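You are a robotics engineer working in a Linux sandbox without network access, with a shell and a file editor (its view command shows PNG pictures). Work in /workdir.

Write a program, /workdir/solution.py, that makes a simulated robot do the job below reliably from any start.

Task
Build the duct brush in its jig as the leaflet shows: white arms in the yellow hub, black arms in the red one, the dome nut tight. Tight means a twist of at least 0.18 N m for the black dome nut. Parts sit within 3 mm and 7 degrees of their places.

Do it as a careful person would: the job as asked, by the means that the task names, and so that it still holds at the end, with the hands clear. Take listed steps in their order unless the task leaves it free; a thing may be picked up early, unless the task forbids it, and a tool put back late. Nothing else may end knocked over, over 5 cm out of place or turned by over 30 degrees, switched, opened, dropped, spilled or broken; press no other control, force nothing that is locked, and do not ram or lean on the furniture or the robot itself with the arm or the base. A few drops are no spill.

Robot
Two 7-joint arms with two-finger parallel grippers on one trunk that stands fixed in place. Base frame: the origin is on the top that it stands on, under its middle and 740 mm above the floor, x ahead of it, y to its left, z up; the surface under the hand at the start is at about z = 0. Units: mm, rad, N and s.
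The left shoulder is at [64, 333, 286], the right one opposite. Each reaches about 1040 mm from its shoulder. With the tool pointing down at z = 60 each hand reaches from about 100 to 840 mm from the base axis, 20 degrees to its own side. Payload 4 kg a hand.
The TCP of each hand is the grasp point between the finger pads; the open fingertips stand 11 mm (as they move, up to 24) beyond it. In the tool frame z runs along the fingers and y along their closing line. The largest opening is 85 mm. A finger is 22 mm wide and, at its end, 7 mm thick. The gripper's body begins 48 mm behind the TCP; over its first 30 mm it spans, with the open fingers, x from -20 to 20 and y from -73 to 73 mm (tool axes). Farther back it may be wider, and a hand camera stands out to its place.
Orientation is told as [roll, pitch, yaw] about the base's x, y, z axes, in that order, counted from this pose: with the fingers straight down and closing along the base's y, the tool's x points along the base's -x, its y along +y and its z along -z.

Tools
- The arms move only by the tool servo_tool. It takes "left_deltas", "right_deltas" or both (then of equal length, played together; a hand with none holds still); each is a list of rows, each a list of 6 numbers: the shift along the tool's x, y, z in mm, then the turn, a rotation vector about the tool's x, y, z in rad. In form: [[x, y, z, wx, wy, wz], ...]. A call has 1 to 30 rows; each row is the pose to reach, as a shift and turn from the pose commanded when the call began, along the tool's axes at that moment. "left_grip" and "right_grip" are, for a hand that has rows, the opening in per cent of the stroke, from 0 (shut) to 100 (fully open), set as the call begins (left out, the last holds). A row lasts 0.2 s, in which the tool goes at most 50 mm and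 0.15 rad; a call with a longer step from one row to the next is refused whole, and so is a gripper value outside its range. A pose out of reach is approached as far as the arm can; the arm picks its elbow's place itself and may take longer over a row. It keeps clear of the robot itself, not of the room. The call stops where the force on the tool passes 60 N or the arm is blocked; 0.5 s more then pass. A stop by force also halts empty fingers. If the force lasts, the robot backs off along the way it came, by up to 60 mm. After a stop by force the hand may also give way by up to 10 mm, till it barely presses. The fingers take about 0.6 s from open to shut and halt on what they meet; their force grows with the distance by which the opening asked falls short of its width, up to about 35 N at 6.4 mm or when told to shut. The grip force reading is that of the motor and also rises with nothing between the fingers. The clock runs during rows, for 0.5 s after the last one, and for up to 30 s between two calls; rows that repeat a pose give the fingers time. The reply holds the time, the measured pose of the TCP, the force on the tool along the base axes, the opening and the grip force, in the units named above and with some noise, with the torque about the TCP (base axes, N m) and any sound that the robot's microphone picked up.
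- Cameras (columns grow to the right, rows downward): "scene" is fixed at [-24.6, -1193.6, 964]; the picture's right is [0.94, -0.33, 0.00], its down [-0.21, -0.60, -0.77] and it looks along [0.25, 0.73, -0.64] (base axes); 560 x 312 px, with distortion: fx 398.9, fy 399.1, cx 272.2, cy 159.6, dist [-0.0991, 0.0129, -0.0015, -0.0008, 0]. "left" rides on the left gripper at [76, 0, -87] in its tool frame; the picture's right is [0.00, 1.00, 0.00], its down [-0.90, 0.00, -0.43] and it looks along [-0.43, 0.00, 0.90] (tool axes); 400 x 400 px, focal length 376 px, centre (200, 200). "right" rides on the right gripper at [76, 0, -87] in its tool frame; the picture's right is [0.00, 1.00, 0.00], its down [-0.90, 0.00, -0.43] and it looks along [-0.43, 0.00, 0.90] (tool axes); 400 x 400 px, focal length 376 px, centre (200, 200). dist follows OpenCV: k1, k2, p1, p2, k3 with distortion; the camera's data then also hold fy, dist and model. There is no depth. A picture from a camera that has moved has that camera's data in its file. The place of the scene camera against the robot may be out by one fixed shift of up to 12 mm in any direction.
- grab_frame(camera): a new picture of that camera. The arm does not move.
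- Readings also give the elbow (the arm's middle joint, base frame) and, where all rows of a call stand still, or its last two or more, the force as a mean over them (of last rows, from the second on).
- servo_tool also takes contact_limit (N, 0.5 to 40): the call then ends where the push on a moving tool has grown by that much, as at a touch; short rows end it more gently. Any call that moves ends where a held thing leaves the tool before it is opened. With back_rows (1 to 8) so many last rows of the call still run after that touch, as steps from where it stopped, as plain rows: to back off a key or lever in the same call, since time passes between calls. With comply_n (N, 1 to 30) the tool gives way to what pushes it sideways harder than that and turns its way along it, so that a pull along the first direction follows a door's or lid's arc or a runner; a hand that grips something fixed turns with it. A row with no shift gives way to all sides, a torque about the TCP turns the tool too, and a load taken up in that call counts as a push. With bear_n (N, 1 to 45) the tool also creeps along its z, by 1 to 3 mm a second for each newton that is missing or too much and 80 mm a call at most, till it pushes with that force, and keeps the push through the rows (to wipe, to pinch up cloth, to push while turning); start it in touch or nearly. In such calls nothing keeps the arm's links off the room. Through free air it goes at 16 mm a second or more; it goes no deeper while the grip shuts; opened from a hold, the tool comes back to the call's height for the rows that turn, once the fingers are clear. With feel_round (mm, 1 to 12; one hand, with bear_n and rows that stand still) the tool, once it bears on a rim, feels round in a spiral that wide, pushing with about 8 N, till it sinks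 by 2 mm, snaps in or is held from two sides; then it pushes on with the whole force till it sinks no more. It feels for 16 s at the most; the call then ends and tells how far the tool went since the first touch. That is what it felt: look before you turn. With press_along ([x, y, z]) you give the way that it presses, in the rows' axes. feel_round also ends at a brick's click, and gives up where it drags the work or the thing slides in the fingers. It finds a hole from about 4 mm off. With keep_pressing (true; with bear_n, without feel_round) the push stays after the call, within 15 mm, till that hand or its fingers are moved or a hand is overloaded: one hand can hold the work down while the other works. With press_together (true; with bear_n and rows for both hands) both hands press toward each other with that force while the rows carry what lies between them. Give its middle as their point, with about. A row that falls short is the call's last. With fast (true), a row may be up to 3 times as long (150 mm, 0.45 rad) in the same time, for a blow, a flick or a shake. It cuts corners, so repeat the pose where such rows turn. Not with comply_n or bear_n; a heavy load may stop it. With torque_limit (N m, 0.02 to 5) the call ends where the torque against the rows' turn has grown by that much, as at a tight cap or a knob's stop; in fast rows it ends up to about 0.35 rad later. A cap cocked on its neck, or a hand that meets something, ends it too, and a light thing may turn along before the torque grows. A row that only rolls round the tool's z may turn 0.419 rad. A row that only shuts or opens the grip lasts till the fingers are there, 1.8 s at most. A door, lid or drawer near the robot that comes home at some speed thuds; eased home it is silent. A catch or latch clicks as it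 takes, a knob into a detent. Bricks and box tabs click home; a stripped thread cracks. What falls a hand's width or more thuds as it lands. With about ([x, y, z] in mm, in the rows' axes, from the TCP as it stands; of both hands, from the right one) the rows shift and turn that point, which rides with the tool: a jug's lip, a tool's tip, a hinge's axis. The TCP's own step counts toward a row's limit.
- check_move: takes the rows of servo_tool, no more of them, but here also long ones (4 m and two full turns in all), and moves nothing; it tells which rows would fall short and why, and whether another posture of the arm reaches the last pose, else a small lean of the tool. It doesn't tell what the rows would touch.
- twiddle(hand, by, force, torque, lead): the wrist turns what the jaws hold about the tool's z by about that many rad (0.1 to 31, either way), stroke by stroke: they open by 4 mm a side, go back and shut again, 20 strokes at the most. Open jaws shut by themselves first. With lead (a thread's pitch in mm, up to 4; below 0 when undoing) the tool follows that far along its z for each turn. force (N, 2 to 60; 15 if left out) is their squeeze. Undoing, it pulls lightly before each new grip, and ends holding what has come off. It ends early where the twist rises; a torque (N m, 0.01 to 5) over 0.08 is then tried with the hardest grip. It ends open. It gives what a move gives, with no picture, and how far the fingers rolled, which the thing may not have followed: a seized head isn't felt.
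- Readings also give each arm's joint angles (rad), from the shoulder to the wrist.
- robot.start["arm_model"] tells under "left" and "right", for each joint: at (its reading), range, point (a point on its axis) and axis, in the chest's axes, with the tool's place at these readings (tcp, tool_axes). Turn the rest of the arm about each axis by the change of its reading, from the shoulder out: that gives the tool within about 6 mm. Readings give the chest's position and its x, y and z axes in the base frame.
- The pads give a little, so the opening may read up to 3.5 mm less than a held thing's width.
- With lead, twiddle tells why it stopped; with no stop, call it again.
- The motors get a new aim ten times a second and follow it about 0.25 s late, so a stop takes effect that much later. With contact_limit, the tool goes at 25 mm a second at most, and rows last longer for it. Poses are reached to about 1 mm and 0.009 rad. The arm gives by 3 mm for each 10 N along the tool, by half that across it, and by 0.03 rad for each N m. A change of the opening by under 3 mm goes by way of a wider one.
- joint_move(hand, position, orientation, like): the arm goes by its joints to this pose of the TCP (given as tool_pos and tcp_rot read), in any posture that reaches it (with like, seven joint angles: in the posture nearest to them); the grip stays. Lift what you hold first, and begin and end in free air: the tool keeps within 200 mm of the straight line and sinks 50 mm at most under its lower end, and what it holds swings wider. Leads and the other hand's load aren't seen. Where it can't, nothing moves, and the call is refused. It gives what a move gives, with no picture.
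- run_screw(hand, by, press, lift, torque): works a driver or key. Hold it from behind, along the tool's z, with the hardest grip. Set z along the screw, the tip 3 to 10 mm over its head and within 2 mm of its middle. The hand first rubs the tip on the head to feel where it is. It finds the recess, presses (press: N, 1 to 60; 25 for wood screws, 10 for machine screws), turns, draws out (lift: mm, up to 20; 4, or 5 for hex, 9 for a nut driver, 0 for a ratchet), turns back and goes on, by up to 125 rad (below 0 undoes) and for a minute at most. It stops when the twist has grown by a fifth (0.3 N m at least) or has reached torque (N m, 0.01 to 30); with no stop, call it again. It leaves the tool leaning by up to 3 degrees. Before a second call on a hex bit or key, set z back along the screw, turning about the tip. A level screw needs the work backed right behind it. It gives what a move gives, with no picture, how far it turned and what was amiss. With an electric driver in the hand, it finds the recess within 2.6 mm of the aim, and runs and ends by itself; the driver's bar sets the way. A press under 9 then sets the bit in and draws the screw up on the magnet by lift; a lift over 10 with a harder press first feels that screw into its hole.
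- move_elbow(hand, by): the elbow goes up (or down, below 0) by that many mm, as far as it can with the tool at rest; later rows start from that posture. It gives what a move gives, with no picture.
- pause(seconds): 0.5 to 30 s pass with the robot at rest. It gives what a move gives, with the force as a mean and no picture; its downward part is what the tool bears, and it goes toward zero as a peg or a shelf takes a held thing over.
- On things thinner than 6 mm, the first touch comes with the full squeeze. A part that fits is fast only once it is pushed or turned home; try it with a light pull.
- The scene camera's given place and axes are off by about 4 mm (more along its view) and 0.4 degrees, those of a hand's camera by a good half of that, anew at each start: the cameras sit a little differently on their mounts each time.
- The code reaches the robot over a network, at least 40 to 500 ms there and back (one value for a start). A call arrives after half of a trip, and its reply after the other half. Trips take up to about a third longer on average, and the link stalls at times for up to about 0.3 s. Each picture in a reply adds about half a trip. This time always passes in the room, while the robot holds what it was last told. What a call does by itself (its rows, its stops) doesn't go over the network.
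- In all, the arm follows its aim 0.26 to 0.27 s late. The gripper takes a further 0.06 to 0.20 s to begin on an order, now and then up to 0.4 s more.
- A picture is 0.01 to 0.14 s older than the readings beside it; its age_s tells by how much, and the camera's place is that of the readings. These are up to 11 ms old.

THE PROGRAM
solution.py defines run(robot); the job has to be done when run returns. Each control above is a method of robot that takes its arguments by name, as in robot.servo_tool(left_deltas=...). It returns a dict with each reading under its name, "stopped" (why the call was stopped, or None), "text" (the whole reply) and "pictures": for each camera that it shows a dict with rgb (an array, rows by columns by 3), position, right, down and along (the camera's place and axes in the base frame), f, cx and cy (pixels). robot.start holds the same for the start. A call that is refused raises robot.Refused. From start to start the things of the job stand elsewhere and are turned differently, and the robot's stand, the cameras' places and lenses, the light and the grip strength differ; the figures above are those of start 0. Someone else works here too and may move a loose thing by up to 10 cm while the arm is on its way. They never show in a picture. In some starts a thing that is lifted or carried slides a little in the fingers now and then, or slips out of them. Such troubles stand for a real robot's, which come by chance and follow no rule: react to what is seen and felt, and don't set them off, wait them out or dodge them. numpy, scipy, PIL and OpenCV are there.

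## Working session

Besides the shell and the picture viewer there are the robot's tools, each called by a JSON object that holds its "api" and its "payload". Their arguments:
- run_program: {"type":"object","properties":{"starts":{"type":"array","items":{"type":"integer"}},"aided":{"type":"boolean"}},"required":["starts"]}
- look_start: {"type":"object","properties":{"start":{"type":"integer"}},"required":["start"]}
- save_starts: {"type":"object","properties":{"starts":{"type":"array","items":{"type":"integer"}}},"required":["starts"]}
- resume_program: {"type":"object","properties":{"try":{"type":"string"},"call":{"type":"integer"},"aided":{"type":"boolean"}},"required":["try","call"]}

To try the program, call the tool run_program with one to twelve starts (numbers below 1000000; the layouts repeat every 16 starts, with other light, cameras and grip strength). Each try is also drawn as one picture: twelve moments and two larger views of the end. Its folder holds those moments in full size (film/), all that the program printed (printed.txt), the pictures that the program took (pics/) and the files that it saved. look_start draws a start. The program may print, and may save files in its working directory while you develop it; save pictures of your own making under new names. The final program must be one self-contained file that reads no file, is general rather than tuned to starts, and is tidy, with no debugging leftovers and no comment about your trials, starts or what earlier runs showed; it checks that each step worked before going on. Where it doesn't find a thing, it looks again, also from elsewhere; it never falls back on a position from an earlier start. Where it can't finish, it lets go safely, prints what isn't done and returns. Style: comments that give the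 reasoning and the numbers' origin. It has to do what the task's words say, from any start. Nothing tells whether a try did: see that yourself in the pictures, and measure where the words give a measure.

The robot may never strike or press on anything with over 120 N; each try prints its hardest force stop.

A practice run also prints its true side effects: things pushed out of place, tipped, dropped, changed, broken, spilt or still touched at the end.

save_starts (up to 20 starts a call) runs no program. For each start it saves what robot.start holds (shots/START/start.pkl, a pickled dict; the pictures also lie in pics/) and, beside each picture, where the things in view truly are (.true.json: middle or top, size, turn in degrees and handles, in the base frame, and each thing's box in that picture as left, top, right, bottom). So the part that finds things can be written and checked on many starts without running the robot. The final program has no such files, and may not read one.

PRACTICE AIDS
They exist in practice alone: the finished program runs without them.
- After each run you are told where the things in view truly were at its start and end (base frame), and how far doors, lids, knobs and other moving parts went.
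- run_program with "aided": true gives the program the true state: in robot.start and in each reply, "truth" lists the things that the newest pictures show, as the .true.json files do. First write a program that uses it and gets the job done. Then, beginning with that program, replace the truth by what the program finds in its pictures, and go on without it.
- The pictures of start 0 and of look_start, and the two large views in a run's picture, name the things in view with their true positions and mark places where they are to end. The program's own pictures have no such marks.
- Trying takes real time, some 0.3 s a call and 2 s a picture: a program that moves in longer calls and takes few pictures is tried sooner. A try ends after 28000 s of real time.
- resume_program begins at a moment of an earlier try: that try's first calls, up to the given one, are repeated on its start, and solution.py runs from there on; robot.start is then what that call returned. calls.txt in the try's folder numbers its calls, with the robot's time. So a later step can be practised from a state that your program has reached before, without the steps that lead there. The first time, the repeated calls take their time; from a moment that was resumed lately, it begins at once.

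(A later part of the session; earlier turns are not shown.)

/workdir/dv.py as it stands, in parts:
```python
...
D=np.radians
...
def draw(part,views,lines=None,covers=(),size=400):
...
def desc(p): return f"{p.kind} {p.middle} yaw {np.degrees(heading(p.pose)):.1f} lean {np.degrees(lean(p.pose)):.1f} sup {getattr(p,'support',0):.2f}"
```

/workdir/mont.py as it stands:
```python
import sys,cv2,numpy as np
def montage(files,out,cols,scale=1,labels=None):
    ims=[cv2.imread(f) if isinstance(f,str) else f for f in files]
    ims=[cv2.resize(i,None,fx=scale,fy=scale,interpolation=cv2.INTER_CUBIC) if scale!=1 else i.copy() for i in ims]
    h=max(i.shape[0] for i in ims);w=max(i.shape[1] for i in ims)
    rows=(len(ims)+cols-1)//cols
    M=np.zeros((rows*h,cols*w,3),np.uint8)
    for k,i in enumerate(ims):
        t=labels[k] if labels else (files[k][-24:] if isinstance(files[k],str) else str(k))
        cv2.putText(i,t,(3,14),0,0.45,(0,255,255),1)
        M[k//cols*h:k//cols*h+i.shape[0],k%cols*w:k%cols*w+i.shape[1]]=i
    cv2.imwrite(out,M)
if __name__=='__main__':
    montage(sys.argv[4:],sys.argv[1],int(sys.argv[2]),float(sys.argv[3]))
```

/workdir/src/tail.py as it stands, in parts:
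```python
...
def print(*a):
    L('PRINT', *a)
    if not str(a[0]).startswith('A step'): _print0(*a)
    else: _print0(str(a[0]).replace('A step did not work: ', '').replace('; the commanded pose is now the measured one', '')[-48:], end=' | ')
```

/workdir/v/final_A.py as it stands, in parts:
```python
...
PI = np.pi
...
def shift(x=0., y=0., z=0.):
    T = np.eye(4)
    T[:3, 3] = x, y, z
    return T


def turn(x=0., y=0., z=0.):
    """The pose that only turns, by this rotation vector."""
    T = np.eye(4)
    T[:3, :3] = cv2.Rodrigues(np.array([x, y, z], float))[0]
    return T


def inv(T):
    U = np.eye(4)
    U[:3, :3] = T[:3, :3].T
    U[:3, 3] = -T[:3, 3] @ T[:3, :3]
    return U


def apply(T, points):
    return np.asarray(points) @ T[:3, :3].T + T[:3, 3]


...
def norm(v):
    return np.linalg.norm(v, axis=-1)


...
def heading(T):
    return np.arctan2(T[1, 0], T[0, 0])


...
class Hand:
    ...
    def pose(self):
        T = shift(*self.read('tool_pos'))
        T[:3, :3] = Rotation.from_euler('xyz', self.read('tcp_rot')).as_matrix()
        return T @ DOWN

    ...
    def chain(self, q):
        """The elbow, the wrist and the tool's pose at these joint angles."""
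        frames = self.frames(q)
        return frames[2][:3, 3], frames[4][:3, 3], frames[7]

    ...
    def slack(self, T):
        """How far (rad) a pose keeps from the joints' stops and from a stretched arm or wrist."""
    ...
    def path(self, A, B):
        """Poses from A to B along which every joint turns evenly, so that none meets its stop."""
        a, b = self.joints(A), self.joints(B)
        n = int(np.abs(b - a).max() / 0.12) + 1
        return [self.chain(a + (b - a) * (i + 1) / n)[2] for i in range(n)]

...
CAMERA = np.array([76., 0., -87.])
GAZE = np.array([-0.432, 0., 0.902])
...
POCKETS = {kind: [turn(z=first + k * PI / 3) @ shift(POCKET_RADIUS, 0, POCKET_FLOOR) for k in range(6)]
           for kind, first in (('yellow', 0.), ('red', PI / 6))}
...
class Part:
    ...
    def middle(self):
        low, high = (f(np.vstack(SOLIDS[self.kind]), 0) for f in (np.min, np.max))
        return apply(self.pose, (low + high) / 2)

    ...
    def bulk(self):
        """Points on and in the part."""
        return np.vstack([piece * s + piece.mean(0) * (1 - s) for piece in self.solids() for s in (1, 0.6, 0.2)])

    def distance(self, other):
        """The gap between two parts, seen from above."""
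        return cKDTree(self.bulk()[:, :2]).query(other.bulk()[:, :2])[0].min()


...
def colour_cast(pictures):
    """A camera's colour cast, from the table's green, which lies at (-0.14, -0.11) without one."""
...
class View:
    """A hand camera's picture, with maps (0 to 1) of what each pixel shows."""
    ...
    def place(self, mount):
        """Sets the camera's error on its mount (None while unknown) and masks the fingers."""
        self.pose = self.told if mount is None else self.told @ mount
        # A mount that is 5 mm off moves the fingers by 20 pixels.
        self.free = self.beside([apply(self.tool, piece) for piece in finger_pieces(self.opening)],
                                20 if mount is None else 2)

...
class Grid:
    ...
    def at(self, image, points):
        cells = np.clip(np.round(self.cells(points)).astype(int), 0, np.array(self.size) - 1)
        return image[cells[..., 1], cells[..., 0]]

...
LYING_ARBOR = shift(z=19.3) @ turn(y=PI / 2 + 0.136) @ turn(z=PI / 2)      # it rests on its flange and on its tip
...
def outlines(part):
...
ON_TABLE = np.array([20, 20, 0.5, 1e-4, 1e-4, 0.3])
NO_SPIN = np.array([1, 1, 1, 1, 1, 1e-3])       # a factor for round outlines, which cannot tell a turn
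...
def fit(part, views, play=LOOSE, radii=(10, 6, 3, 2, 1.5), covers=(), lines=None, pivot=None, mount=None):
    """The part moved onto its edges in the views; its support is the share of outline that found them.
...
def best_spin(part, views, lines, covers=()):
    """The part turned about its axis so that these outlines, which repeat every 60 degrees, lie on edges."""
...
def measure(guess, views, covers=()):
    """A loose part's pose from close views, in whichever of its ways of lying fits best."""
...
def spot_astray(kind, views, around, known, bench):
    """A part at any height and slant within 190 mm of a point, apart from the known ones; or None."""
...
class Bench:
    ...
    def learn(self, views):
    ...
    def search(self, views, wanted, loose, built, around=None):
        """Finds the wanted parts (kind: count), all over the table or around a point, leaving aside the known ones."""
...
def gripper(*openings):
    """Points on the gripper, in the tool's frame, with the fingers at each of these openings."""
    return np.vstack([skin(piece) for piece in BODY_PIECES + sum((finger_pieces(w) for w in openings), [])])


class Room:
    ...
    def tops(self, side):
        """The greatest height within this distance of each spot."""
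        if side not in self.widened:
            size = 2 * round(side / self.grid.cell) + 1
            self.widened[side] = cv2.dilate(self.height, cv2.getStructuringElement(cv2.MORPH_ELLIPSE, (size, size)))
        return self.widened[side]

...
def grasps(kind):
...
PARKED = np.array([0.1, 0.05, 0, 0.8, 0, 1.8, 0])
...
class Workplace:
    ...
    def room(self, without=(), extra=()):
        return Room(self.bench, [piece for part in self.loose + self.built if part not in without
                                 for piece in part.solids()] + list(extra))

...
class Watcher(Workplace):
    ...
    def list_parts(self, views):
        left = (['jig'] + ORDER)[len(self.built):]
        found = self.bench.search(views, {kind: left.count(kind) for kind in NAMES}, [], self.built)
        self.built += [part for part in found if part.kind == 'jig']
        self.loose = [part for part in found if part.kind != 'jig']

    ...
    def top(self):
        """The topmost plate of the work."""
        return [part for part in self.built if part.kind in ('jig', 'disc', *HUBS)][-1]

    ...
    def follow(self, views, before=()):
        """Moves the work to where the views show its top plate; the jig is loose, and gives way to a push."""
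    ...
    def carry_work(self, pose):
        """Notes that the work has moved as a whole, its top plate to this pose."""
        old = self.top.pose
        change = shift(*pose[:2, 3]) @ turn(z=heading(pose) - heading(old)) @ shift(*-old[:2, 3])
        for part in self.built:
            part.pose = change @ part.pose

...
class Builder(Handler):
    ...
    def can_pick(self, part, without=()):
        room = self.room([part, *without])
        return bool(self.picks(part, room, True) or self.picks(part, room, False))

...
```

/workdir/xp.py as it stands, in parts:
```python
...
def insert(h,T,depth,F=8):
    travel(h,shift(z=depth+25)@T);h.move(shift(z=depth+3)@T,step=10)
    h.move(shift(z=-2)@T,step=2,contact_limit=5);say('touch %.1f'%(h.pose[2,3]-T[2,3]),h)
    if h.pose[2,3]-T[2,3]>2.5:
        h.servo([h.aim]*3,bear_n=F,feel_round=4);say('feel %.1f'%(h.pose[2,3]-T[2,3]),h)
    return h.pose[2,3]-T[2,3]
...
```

View /workdir/v/o.png

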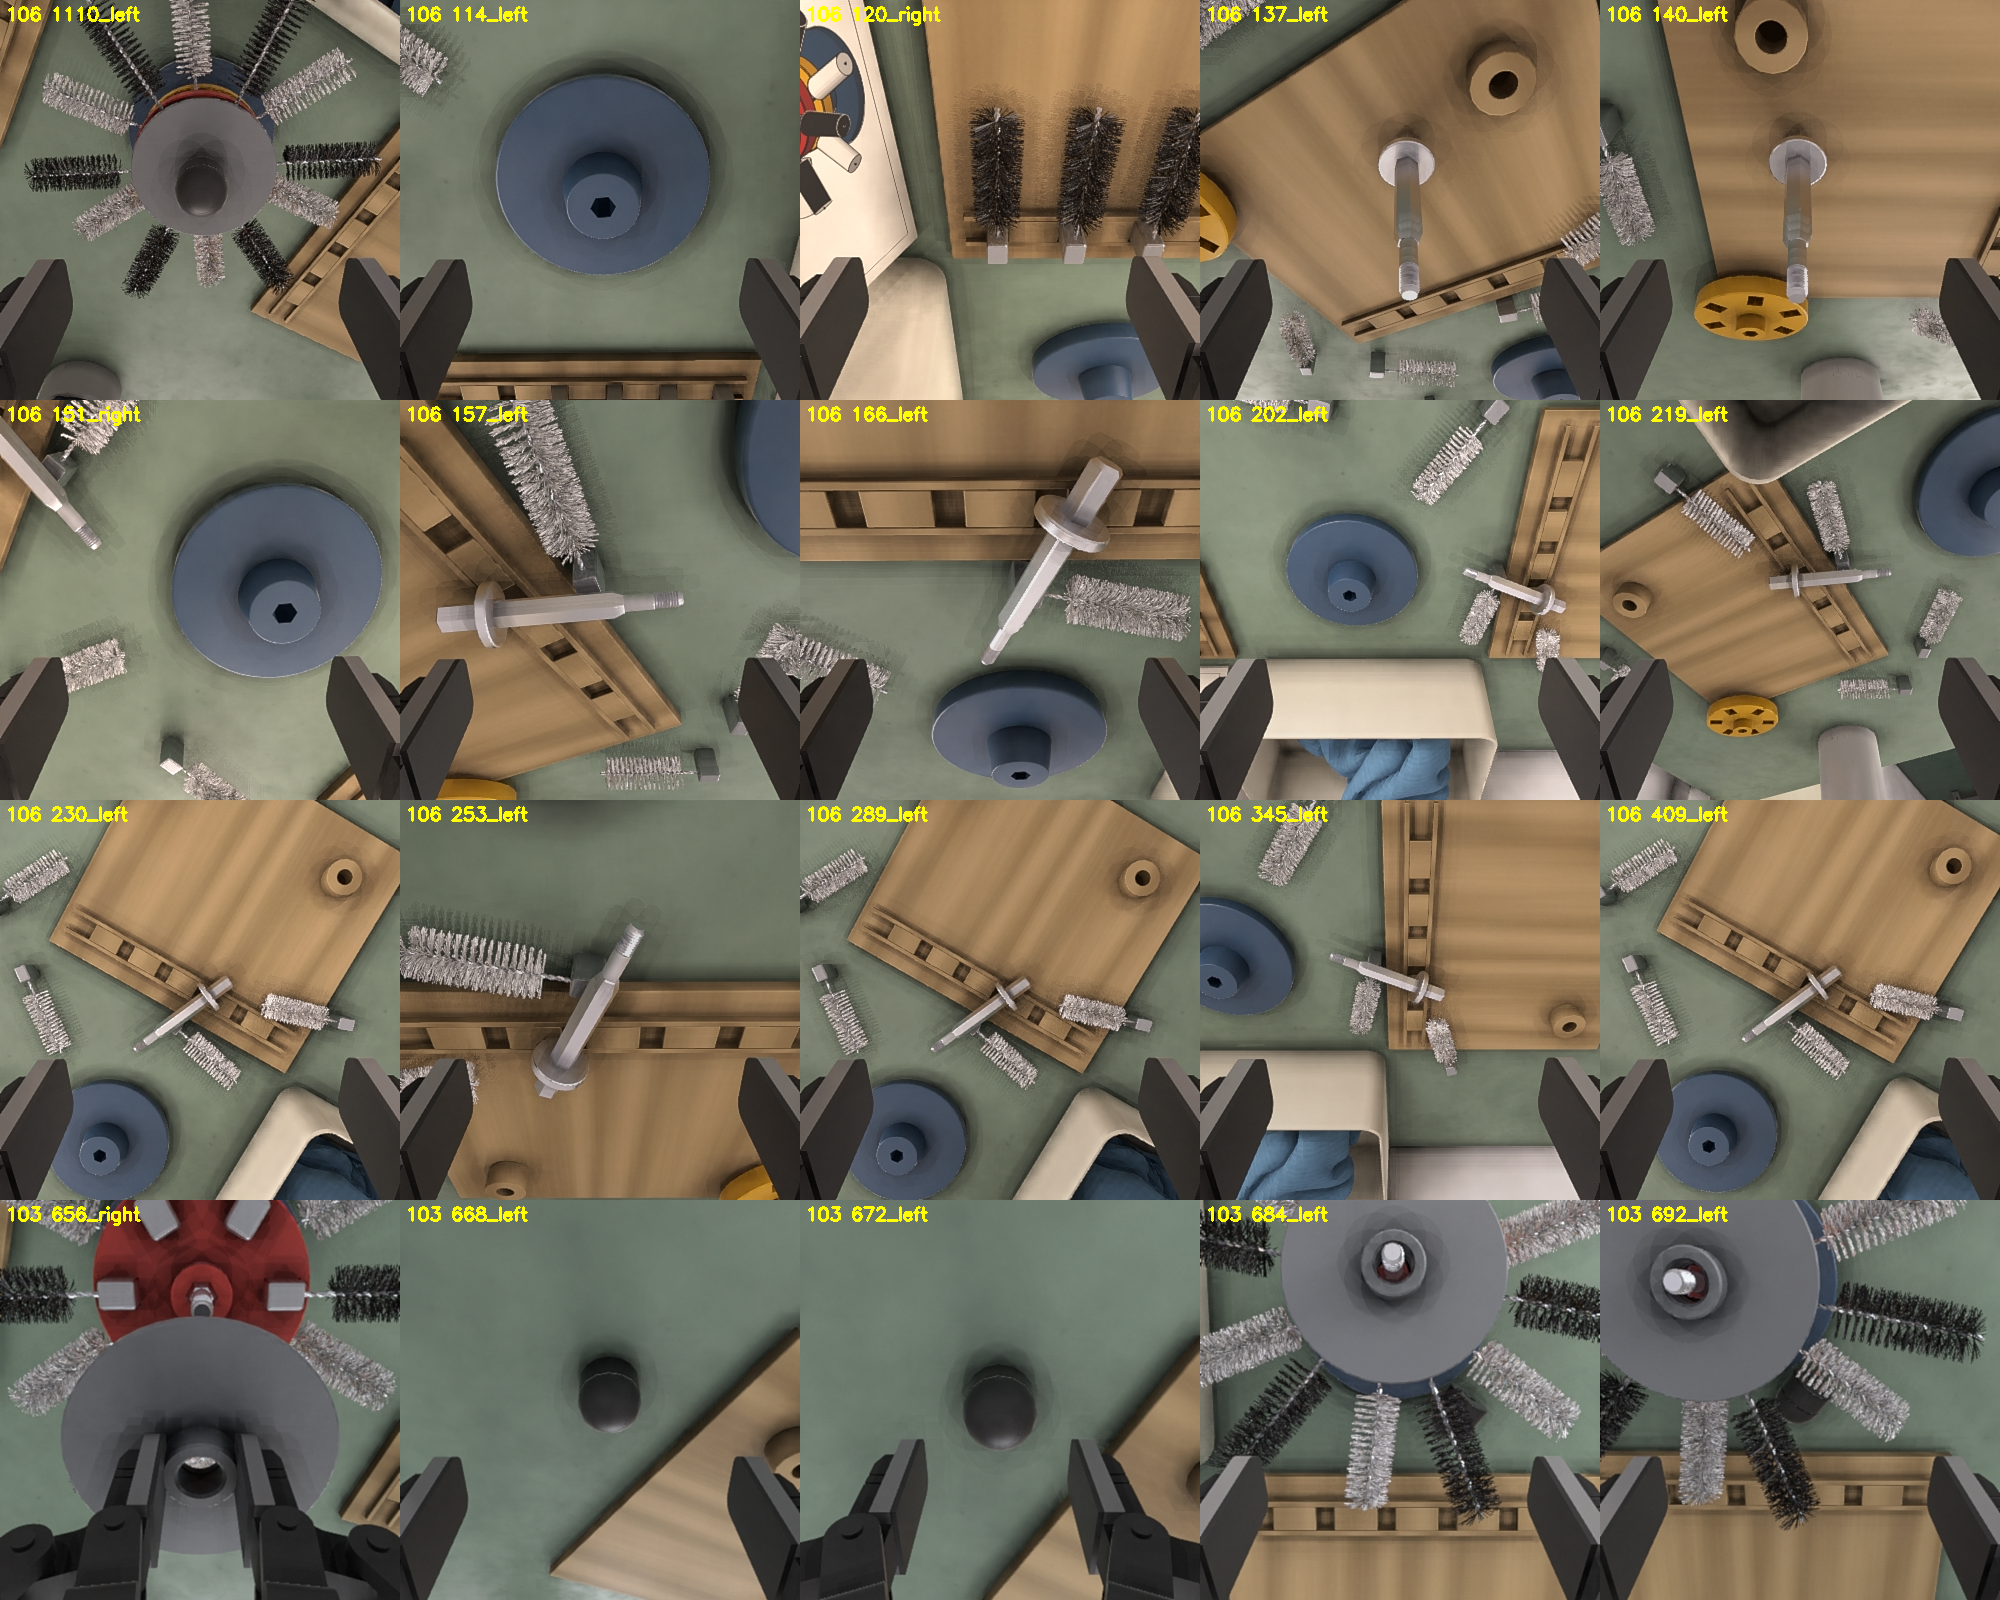

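{"api": "save_starts", "payload": {"starts": [103,106]}}

```text
shots/103: start.pkl, pics/000_scene.true.json, pics/000_right.true.json, pics/000_left.true.json
shots/106: start.pkl, pics/000_scene.true.json, pics/000_right.true.json, pics/000_left.true.json
```

```bash
cd /workdir; cat > v/recon.py <<'E'
import sys; sys.path.insert(0,'/workdir')
from dv import *
import glob,os,json
NOM=shift(*CAMERA); NOM[:3,:3]=Rotation.from_matrix(np.c_[[0,1,0],[-.902,0,-.432],GAZE]).as_matrix()
def shots(run):
    out={}
    for f in glob.glob(f'/workdir/runs/{run}/pics/*.png'):
        n,h=os.path.basename(f)[:-4].split('_')
        if h=='scene' or n=='000': continue
        p=json.load(open(f[:-4]+'.json')); p['rgb']=cv2.imread(f)[...,::-1].copy()
        C=shift(*p['position']); C[:3,:3]=Rotation.from_matrix(np.c_[p['right'],p['down'],p['along']]).as_matrix()
        out[int(n)]=(h,(p,C@inv(NOM),85.))
    return dict(sorted(out.items()))
class R:
    class Refused(Exception):pass
    def __init__(s,i): s.start=pickle.load(open(f'/workdir/shots/{i}/start.pkl','rb'))
def recon(run,i):
    S=shots(run); b=Builder(R(i)); H={h.name:h for h in b.hands}
    K=list(S); ov=[]
    for k in K:
        if S[k][1][0]['position'][2]>470: ov.append(k)
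        else: break
    for h in H: H[h].cast=colour_cast([S[k][1][0] for k in ov if S[k][0]==h][:4])
    views=[View(*S[k][1],H[S[k][0]].cast,None) for k in ov]
    b.bench.learn(views); b.list_parts(views); jig=b.built[0]
    rest=K[len(ov):]
    for _ in range(2):
        h=S[rest[0]][0]; ks=[]
        while S[rest[0]][0]==h and len(ks)<9: ks.append(rest.pop(0))
        vs=[View(*S[k][1],H[h].cast,None) for k in ks]
        seen=b.bench.search(vs,{'jig':1},[],[],jig.middle)[0]; mount=[shift()]; lines=outlines(jig)
        seen=fit(seen,vs,ON_TABLE*NO_SPIN,(26,16,8,4),lines=lines[:3],mount=mount)
        seen=fit(best_spin(seen,vs,lines[3:]),vs,ON_TABLE,(5,3,2,1.5),lines=lines[3:],mount=mount)
        H[h].mount,jig.pose=mount[0],seen.pose; print(h,ks,desc(seen))
    for v,k in zip(views,ov): v.place(H[S[k][0]].mount)
    b.bench.learn(views); b.list_parts(views)
    pickle.dump(dict(h={h:(H[h].cast,H[h].mount) for h in H},bench={k:v for k,v in b.bench.__dict__.items() if k!='grid'},loose=[(p.kind,p.pose) for p in b.loose],built=[(p.kind,p.pose) for p in b.built]),open(f'/workdir/data/recon{i}.pkl','wb'))
def load(run,i):
    if not os.path.exists(f'/workdir/data/recon{i}.pkl'): recon(run,i)
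    d=pickle.load(open(f'/workdir/data/recon{i}.pkl','rb')); b=Builder(R(i)); S=shots(run)
    for h in b.hands: h.cast,h.mount=d['h'][h.name]; h.parked=True; h.aim=h.chain(PARKED)[2]
    b.bench.__dict__.update(d['bench']); b.loose=[Part(*p) for p in d['loose']]; b.built=[Part(*p) for p in d['built']]
    return b,lambda *ks:[View(*S[k][1],*d['h'][S[k][0]]) for k in ks],S
def why(b,p,room,n=5):
    for h in b.hands:
        R=[]
        for g in grasps(p.kind):
            T=p.pose@g.pose
            if T[2,2]<-.6 and h.slack(T)>0.1:
                P=apply(T,gripper(g.width,g.width+9));d=P[:,2]-room.grid.at(room.tops(2),P);R.append((round(float(d.min()),1),round(float(h.slack(T)),2),g.plain,round(np.degrees(np.arccos(-T[2,2]))),P[d.argmin()].round().tolist()))
        print('  ',h.name,*sorted(R)[::-1][:n],sep='\n      ')
E
cat > v/r103.py <<'E'
from recon import *
b,V,S=load('026_start103',103)
def work(b,xy,yy,yr):
    B=[Part('jig',shift(*xy,0)@turn(z=D(142))),Part('arbor',shift(*xy,20)@turn(z=D(yy)))]
    for hub,arm,z,a in(('yellow','white',47,yy),('red','black',75,yr)):
        B.append(Part(hub,shift(*xy,z)@turn(z=D(a)))); H=B[-1]; B+=[Part(arm,H.pose@P) for P in POCKETS[hub]]
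    return B+[Part('disc',shift(*xy,103))]
b.built=work(b,(382,23),-159,-160); b.loose=[]
vs=V(759,762); b.follow(vs)
s=b.bench.search(vs,{'nut':1},[],b.built,np.array([330,80,15.])); nut=measure(s[0],vs); print(desc(nut),nut.pose, norm(nut.middle[:2]-b.top.middle[:2])); b.loose=[nut]
if __name__=='__main__':
    near=[o for o in b.built[1:] if o.distance(nut)<70]
    print(b.can_pick(nut),b.can_pick(nut,near),b.can_pick(b.built[-1]),len(near))
    why(b,nut,b.room([nut,*near]))
    cv2.imwrite('/workdir/v/o.png',np.hstack(draw(nut,vs)))
E
cd v; time python r103.py
```

```text
right [40, 42, 45, 47, 50, 52, 55, 57, 61] jig [408.11  24.34  21.08] yaw 20.4 lean 0.0 sup 0.98
left [71, 74, 76, 78, 81, 83, 85, 88, 91] jig [405.84  23.99  20.95] yaw 20.6 lean 0.0 sup 0.97
nut [339.26  99.36  15.18] yaw 55.8 lean 101.1 sup 0.81 [[  0.11   0.83   0.55 330.46]
 [  0.16  -0.56   0.81  86.41]
 [  0.98   0.    -0.19  18.25]
 [  0.     0.     0.     1.  ]] 86.26879184895542
False False True 10
  
      left
      (-5.1, 0.37, False, 36, [315.0, 95.0, -5.0])
      (-5.1, 0.37, False, 36, [315.0, 95.0, -5.0])
      (-6.4, 0.19, False, 11, [356.0, 84.0, 9.0])
      (-6.4, 0.19, False, 11, [356.0, 84.0, 9.0])
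      (-6.6, 0.2, False, 6, [343.0, 76.0, 8.0])
  
      right
      (-2.6, 0.55, False, 30, [312.0, 94.0, -3.0])
      (-2.6, 0.52, False, 30, [312.0, 94.0, -3.0])
      (-3.9, 0.82, False, 32, [322.0, 111.0, -4.0])
      (-3.9, 0.22, False, 32, [322.0, 111.0, -4.0])
      (-5.1, 0.32, False, 36, [315.0, 95.0, -5.0])
real	0m31.866s
user	0m23.979s
sys	0m1.108s
```

```bash
cd /workdir/v; cat > r106.py <<'E'
from recon import *
b,V,S=load('026_start106',106)
b.carry_work(shift(379,38)@turn(z=heading(b.built[0].pose)))
arb=[p for p in b.loose if p.kind=='arbor'][0]
if __name__=='__main__':
  for ks in ((157,160),(157,160,162,166),(251,253),(247,249,251,253)):
    vs=V(*ks)
    s=b.bench.search(vs,{'arbor':1},[p for p in b.loose if p is not arb],b.built,np.array([380,180,15.]))
    print(ks,[desc(x) for x in s],[desc(measure(x,vs)) for x in s])
  out=[]
  for ks in ((168,170,173,176,178,181,183),(214,217,219,221,226,230),(257,259,261,263,267,270)):
    vs=V(*ks); p=spot_astray('arbor',vs,np.array([380,180,15.]),[p for p in b.loose+b.built if p is not arb],b.bench); print(ks,desc(p),np.degrees(np.arcsin(p.pose[2,:3])))
    out.append(np.hstack(draw(p,vs[:5])))
    arb.pose=p.pose
    near=[o for o in b.loose if o is not arb and o.distance(arb)<70]
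    print(b.can_pick(arb),b.can_pick(arb,near),[(desc(o),b.can_pick(o)) for o in near])
    why(b,arb,b.room([arb]),3)
  cv2.imwrite('/workdir/v/o.png',np.vstack(out))
E
time python r106.py
```

```text
right [41, 44, 46, 49, 51, 54, 56, 59, 62] jig [397.76  39.69  20.92] yaw -24.7 lean 0.0 sup 0.99
left [73, 76, 78, 80, 83, 85, 88, 90, 94] jig [396.38  37.97  21.09] yaw -24.8 lean 0.0 sup 1.00
(157, 160) ['arbor [371.16 192.18  20.5 ] yaw -22.0 lean 97.8 sup 0.00'] ['arbor [372.78 196.7   12.51] yaw -27.5 lean 97.8 sup 0.41']
(157, 160, 162, 166) ['arbor [375.03 190.8   20.5 ] yaw -26.0 lean 97.8 sup 0.00'] ['arbor [378.25 197.58  22.45] yaw -26.8 lean 97.9 sup 0.33']
(251, 253) ['arbor [372.66 189.18  20.5 ] yaw -22.0 lean 97.8 sup 0.00'] ['arbor [372.43 195.96  12.51] yaw -27.2 lean 97.8 sup 0.44']
(247, 249, 251, 253) ['arbor [375.03 190.8   20.5 ] yaw -26.0 lean 97.8 sup 0.00'] ['arbor [378.37 197.68  22.5 ] yaw -26.8 lean 97.9 sup 0.36']
(168, 170, 173, 176, 178, 181, 183) arbor [387.42 211.76  29.74] yaw -23.9 lean 89.7 sup 0.34 [27.04 62.95  0.3 ]
False False [('white [488.33 257.91  14.75] yaw -165.0 lean 0.0 sup 0.00', True), ('white [417.67 173.91  14.75] yaw -15.0 lean 0.0 sup 0.00', True)]
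  
      left
      (-2.0, 0.78, False, 33, [408.0, 231.0, 15.0])
      (-2.0, 0.78, False, 33, [408.0, 231.0, 15.0])
      (-3.9, 0.39, True, 50, [380.0, 222.0, 13.0])
  
      right
      (-0.7, 0.65, False, 27, [382.0, 231.0, 16.0])
      (-2.0, 0.35, False, 33, [408.0, 231.0, 15.0])
      (-2.0, 0.2, False, 33, [408.0, 231.0, 15.0])
(214, 217, 219, 221, 226, 230) arbor [391.85 221.7   29.46] yaw -24.3 lean 89.0 sup 0.40 [ -0.59 -88.87   0.96]
True True [('white [488.33 257.91  14.75] yaw -165.0 lean 0.0 sup 0.00', True), ('white [417.67 173.91  14.75] yaw -15.0 lean 0.0 sup 0.00', True)]
  
      left
      (3.7, 0.18, False, 1, [406.0, 189.0, 33.0])
      (3.7, 0.18, False, 1, [406.0, 189.0, 33.0])
      (2.2, 0.76, True, 43, [401.0, 211.0, 19.0])
  
      right
      (3.7, 0.79, False, 1, [406.0, 189.0, 33.0])
(257, 259, 261, 263, 267, 270) arbor [380.76 196.22  29.97] yaw 156.3 lean 89.7 sup 0.57 [  0.43 -89.46   0.33]
True True [('white [253.95 131.63  14.75] yaw -35.0 lean 0.0 sup 0.00', True), ('white [488.33 257.91  14.75] yaw -165.0 lean 0.0 sup 0.00', True), ('white [417.67 173.91  14.75] yaw -15.0 lean 0.0 sup 0.00', True)]
  
      left
      (6.2, 0.18, False, 1, [403.0, 215.0, 23.0])
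      (6.2, 0.18, False, 1, [403.0, 215.0, 23.0])
      (-10.7, 0.71, True, 44, [373.0, 59.0, 31.0])
  
      right
      (6.2, 0.73, False, 1, [403.0, 215.0, 23.0])
real	0m55.869s
user	0m39.357s
sys	0m1.313s
```

View /workdir/v/o.png

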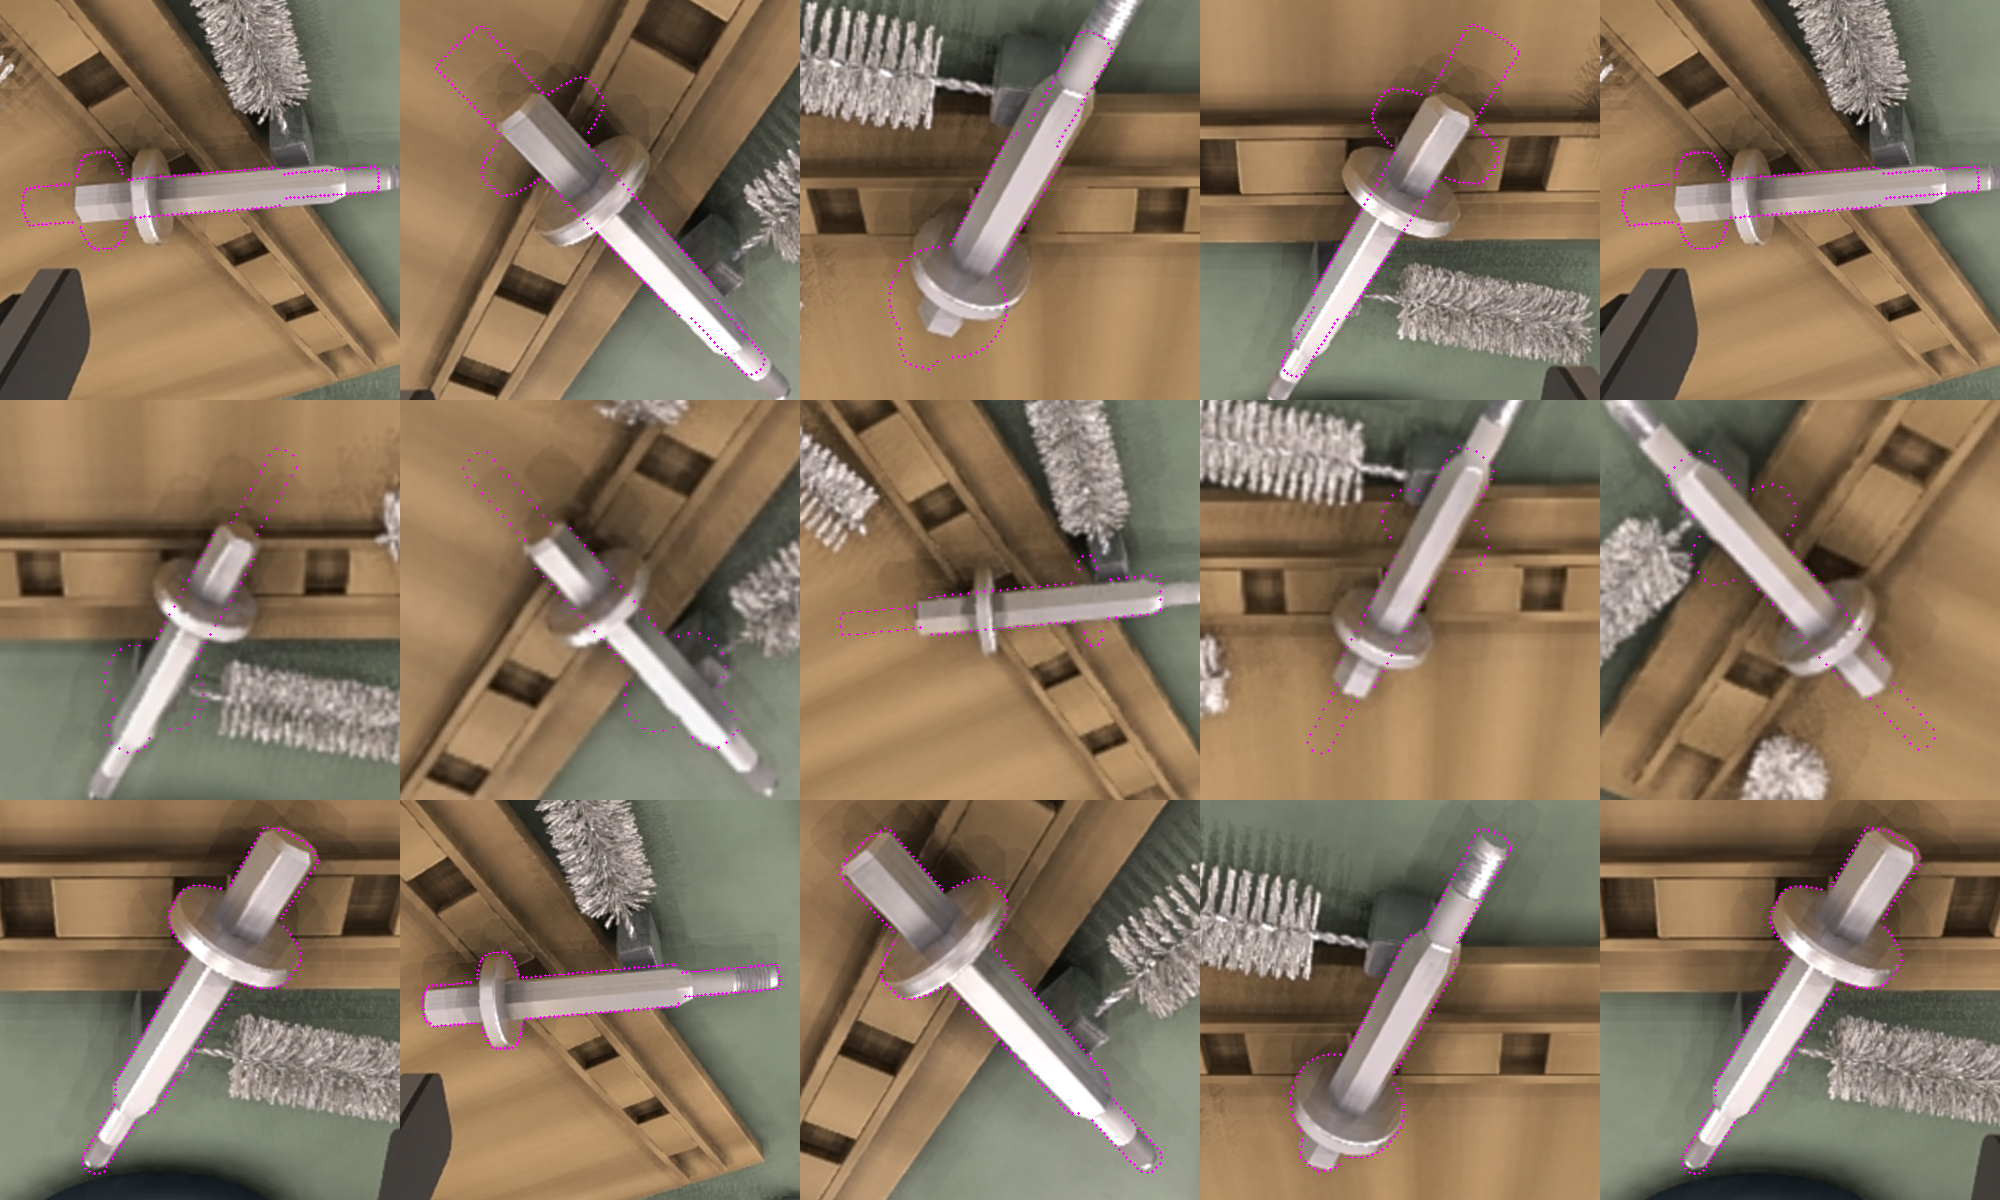

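```bash
cd /workdir; cat ed.py; cat > v/reach.py <<'E'
import sys; sys.path.insert(0,'/workdir')
from dv import *
W=pickle.load(open('/workdir/data/worlds.pkl','rb'))
class R:
    class Refused(Exception):pass
    def __init__(s,i): s.start=pickle.load(open(f'/workdir/shots/{i}/start.pkl','rb'))
def world(i):
    b=Builder(R(i)); B=b.bench; B.height,B.table,B.open,B.walls,P=W[i]; P=[Part(*p) for p in P]
    b.built=[p for p in P if p.kind=='jig']; j=b.built[0]; j.pose=shift(x=min(0,380-j.middle[0]))@j.pose
    for h in b.hands: h.parked=True; h.aim=h.chain(PARKED)[2]
    return b
def rest(kind,r):
    if kind=='nut': T=[turn(y=1.76),turn(y=1.76),turn(y=2.6),shift()][r.integers(4)]
    elif kind=='arbor': T=LYING_ARBOR
    else: T=[shift(),*[turn(y=-0.24)@turn(x=a) for a in (PI/2,-PI/2,PI)]][r.integers(4)]
    p=Part(kind,turn(z=r.uniform(0,2*PI))@T); p.pose=shift(*-p.middle[:2],-p.bulk()[:,2].min())@p.pose; return p
if __name__=='__main__':
  N=int(sys.argv[1])
  for kind in sys.argv[2:]:
    r=np.random.default_rng(1); st={}; t=time.time()
    for i in range(16):
        b=world(i); room=b.room(); g=b.bench.grid; j=b.built[0].middle
        for _ in range(N):
            while True:
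                p=rest(kind,r); a=r.uniform(0,2*PI); xy=j[:2]+r.uniform(100,330)*np.array([np.cos(a),np.sin(a)])
                P=p.bulk()+[*xy,0]; lv=g.at(room.height,P).max()
                if lv<10 and g.at(b.bench.table,P).all() and xy[0]>150: break
            # slide until it meets something
            a=r.uniform(0,2*PI); d=np.array([np.cos(a),np.sin(a),0]); P[:,2]+=lv; what='free'; T=shift(*xy,lv)
            if r.random()<.35: d[:2]=(j[:2]-xy)/norm(j[:2]-xy)
            for s in range(0,160,1):
                Q=P+d*(s+1); hh=g.at(room.height,Q); hit=hh>Q[:,2]+.5
                if hit.any() or not g.at(b.bench.table,Q).all():
                    k=hit.argmax(); what='edge' if not hit.any() else 'jig' if norm(Q[k,:2]-j[:2])<70 else 'board' if hh[k]<31 else 'base' if Q[k,0]<130 else 'tall'; break
            p.pose=shift(*d*s)@T@p.pose
            if what=='free' and lv>0 and g.at(room.height,P+d*s).max()<1: p.pose=shift(z=-lv)@p.pose
            b.loose=[p]; ok=b.can_pick(p); st.setdefault(what,[]).append(ok)
            if not ok and what in('free','board','jig'): print('   ',i,what,desc(p))
    print(kind,{k:f'{sum(v)}/{len(v)}' for k,v in st.items()},'%.0fs'%(time.time()-t),flush=True)
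E
cd v; (python reach.py 8 nut arbor > r1.txt &  python reach.py 5 white > r2.txt; wait); cat r1.txt r2.txt | cut -c1-150
```

```text
def sub(n,a,b):
    f=f'/workdir/src/p{n}.py';s=open(f).read();assert s.count(a)==1,(f,s.count(a),a);open(f,'w').write(s.replace(a,b))
def cut(n,a,z,b):
    """replace from the start of a up to the start of z"""
    f=f'/workdir/src/p{n}.py';s=open(f).read();assert s.count(a)==1,(f,s.count(a),a);i=s.index(a);j=s.index(z,i+1) if z else len(s);open(f,'w').write(s[:i]+b+s[j:])
    0 board nut [423.97 205.39  25.39] yaw 162.2 lean 100.8 sup 0.00
    0 free nut [ 438.11 -165.33   16.77] yaw -111.0 lean 149.0 sup 0.00
    2 board nut [393.18  73.08  15.89] yaw 162.7 lean 100.8 sup 0.00
    4 jig nut [400.58 -94.81  15.89] yaw -161.2 lean 100.8 sup 0.00
    5 jig nut [297.1  155.83  15.89] yaw -108.9 lean 100.8 sup 0.00
    5 jig nut [308.46 194.48  15.89] yaw 15.0 lean 100.8 sup 0.00
    5 board nut [219.95 270.54  15.89] yaw -39.1 lean 100.8 sup 0.00
    6 jig nut [307.26 113.39  15.89] yaw 133.2 lean 100.8 sup 0.00
    6 board nut [258.64 184.69  15.89] yaw -29.1 lean 100.8 sup 0.00
    7 board nut [ 306.57 -142.43   15.89] yaw -31.1 lean 100.8 sup 0.00
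    10 jig nut [415.22 -41.51  15.89] yaw 76.3 lean 100.8 sup 0.00
    12 jig nut [337.71 -75.18  15.89] yaw -23.2 lean 100.8 sup 0.00
    12 free nut [ 485.36 -116.44   15.89] yaw 75.5 lean 100.8 sup 0.00
    14 board nut [417.4  324.5   25.39] yaw 162.3 lean 100.8 sup 0.00
    14 free nut [103.37  17.04  15.89] yaw -63.8 lean 100.8 sup 0.00
    15 free nut [375.19 271.15  15.89] yaw -174.5 lean 100.8 sup 0.00
    15 free nut [124.33 278.85  15.89] yaw 21.4 lean 100.8 sup 0.00
nut {'board': '41/47', 'free': '39/44', 'jig': '19/25', 'tall': '5/9', 'base': '2/3'} 26s
    0 jig arbor [ 298.51 -170.11   11.76] yaw -49.3 lean 97.8 sup 0.00
    0 jig arbor [227.95 -19.21  11.76] yaw -100.1 lean 97.8 sup 0.00
    0 board arbor [ 411.79 -340.66   21.26] yaw -39.8 lean 97.8 sup 0.00
    0 jig arbor [308.36 -61.36  11.76] yaw -137.6 lean 97.8 sup 0.00
    1 jig arbor [266.27  23.8   11.76] yaw -21.7 lean 97.8 sup 0.00
    1 jig arbor [303.87  71.43  21.26] yaw -39.1 lean 97.8 sup 0.00
    1 jig arbor [282.8   51.13  11.76] yaw -0.6 lean 97.8 sup 0.00
    2 board arbor [ 211.6  -237.36   11.76] yaw 157.2 lean 97.8 sup 0.00
    2 board arbor [ 380.14 -293.25   21.26] yaw -28.2 lean 97.8 sup 0.00
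    2 free arbor [326.64 -74.24  11.76] yaw -140.3 lean 97.8 sup 0.00
    2 jig arbor [201.1  -65.63  11.76] yaw 146.3 lean 97.8 sup 0.00
    3 jig arbor [ 302.69 -215.53   11.76] yaw 63.6 lean 97.8 sup 0.00
    3 board arbor [ 250.25 -326.24   21.26] yaw 123.2 lean 97.8 sup 0.00
    3 jig arbor [ 452.13 -169.85   11.76] yaw 139.6 lean 97.8 sup 0.00
    3 jig arbor [ 461.08 -128.37   11.76] yaw -39.6 lean 97.8 sup 0.00
    3 board arbor [ 430.54 -292.32   11.76] yaw 103.3 lean 97.8 sup 0.00
    4 jig arbor [ 308.   -167.6    11.76] yaw 161.1 lean 97.8 sup 0.00
    4 free arbor [100.03 -99.81  11.76] yaw -154.0 lean 97.8 sup 0.00
    5 jig arbor [299.14 127.72  11.76] yaw -158.1 lean 97.8 sup 0.00
    5 board arbor [490.07 340.11  21.26] yaw 99.2 lean 97.8 sup 0.00
    6 jig arbor [234.68  91.56  11.76] yaw -41.2 lean 97.8 sup 0.00
    6 board arbor [ 257.95 -160.75   21.26] yaw 83.2 lean 97.8 sup 0.00
    6 jig arbor [290.72 128.79  11.76] yaw -131.7 lean 97.8 sup 0.00
    7 jig arbor [300.98  10.93  11.76] yaw -163.2 lean 97.8 sup 0.00
    7 board arbor [ 443.95 -133.97   11.76] yaw -113.0 lean 97.8 sup 0.00
    7 board arbor [ 220.67 -149.46   11.76] yaw 162.3 lean 97.8 sup 0.00
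    8 free arbor [ 144.35 -284.53   11.76] yaw -104.1 lean 97.8 sup 0.00
    8 board arbor [ 493.53 -449.32   21.26] yaw 175.3 lean 97.8 sup 0.00
    9 board arbor [336.81 253.31  21.26] yaw -103.5 lean 97.8 sup 0.00
    9 jig arbor [433.4   25.86  11.76] yaw -3.0 lean 97.8 sup 0.00
    9 board arbor [ 489.36 -327.05   21.26] yaw -8.5 lean 97.8 sup 0.00
    10 free arbor [65.45 85.1  11.76] yaw 75.8 lean 97.8 sup 0.00
    12 free arbor [100.33 240.85  11.76] yaw -68.6 lean 97.8 sup 0.00
    12 board arbor [ 435.28 -383.77   21.26] yaw -68.3 lean 97.8 sup 0.00
    13 board arbor [467.58  52.1   21.26] yaw -96.7 lean 97.8 sup 0.00
    13 board arbor [ 249.36 -390.84   21.26] yaw -4.9 lean 97.8 sup 0.00
    13 board arbor [ 446.78 -253.5    11.76] yaw -1.3 lean 97.8 sup 0.00
    13 board arbor [ 267.92 -391.47   21.26] yaw -23.7 lean 97.8 sup 0.00
    13 board arbor [ 195.26 -452.28   11.76] yaw 27.4 lean 97.8 sup 0.00
    14 board arbor [186.31 306.16  21.26] yaw -75.0 lean 97.8 sup 0.00
    14 jig arbor [280.31 180.04  11.76] yaw -39.3 lean 97.8 sup 0.00
    14 board arbor [489.45 313.85  21.26] yaw 70.7 lean 97.8 sup 0.00
    15 jig arbor [ 443.82 -191.91   11.76] yaw -17.1 lean 97.8 sup 0.00
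    15 board arbor [ 379.63 -399.65   21.26] yaw -143.3 lean 97.8 sup 0.00
    15 jig arbor [420.86 -64.48  21.26] yaw -116.3 lean 97.8 sup 0.00
arbor {'jig': '22/41', 'free': '21/26', 'board': '29/50', 'base': '1/8', 'tall': '1/3'} 4s
white {'board': '33/33', 'jig': '19/19', 'base': '5/7', 'free': '13/13', 'tall': '8/8'} 85s
```

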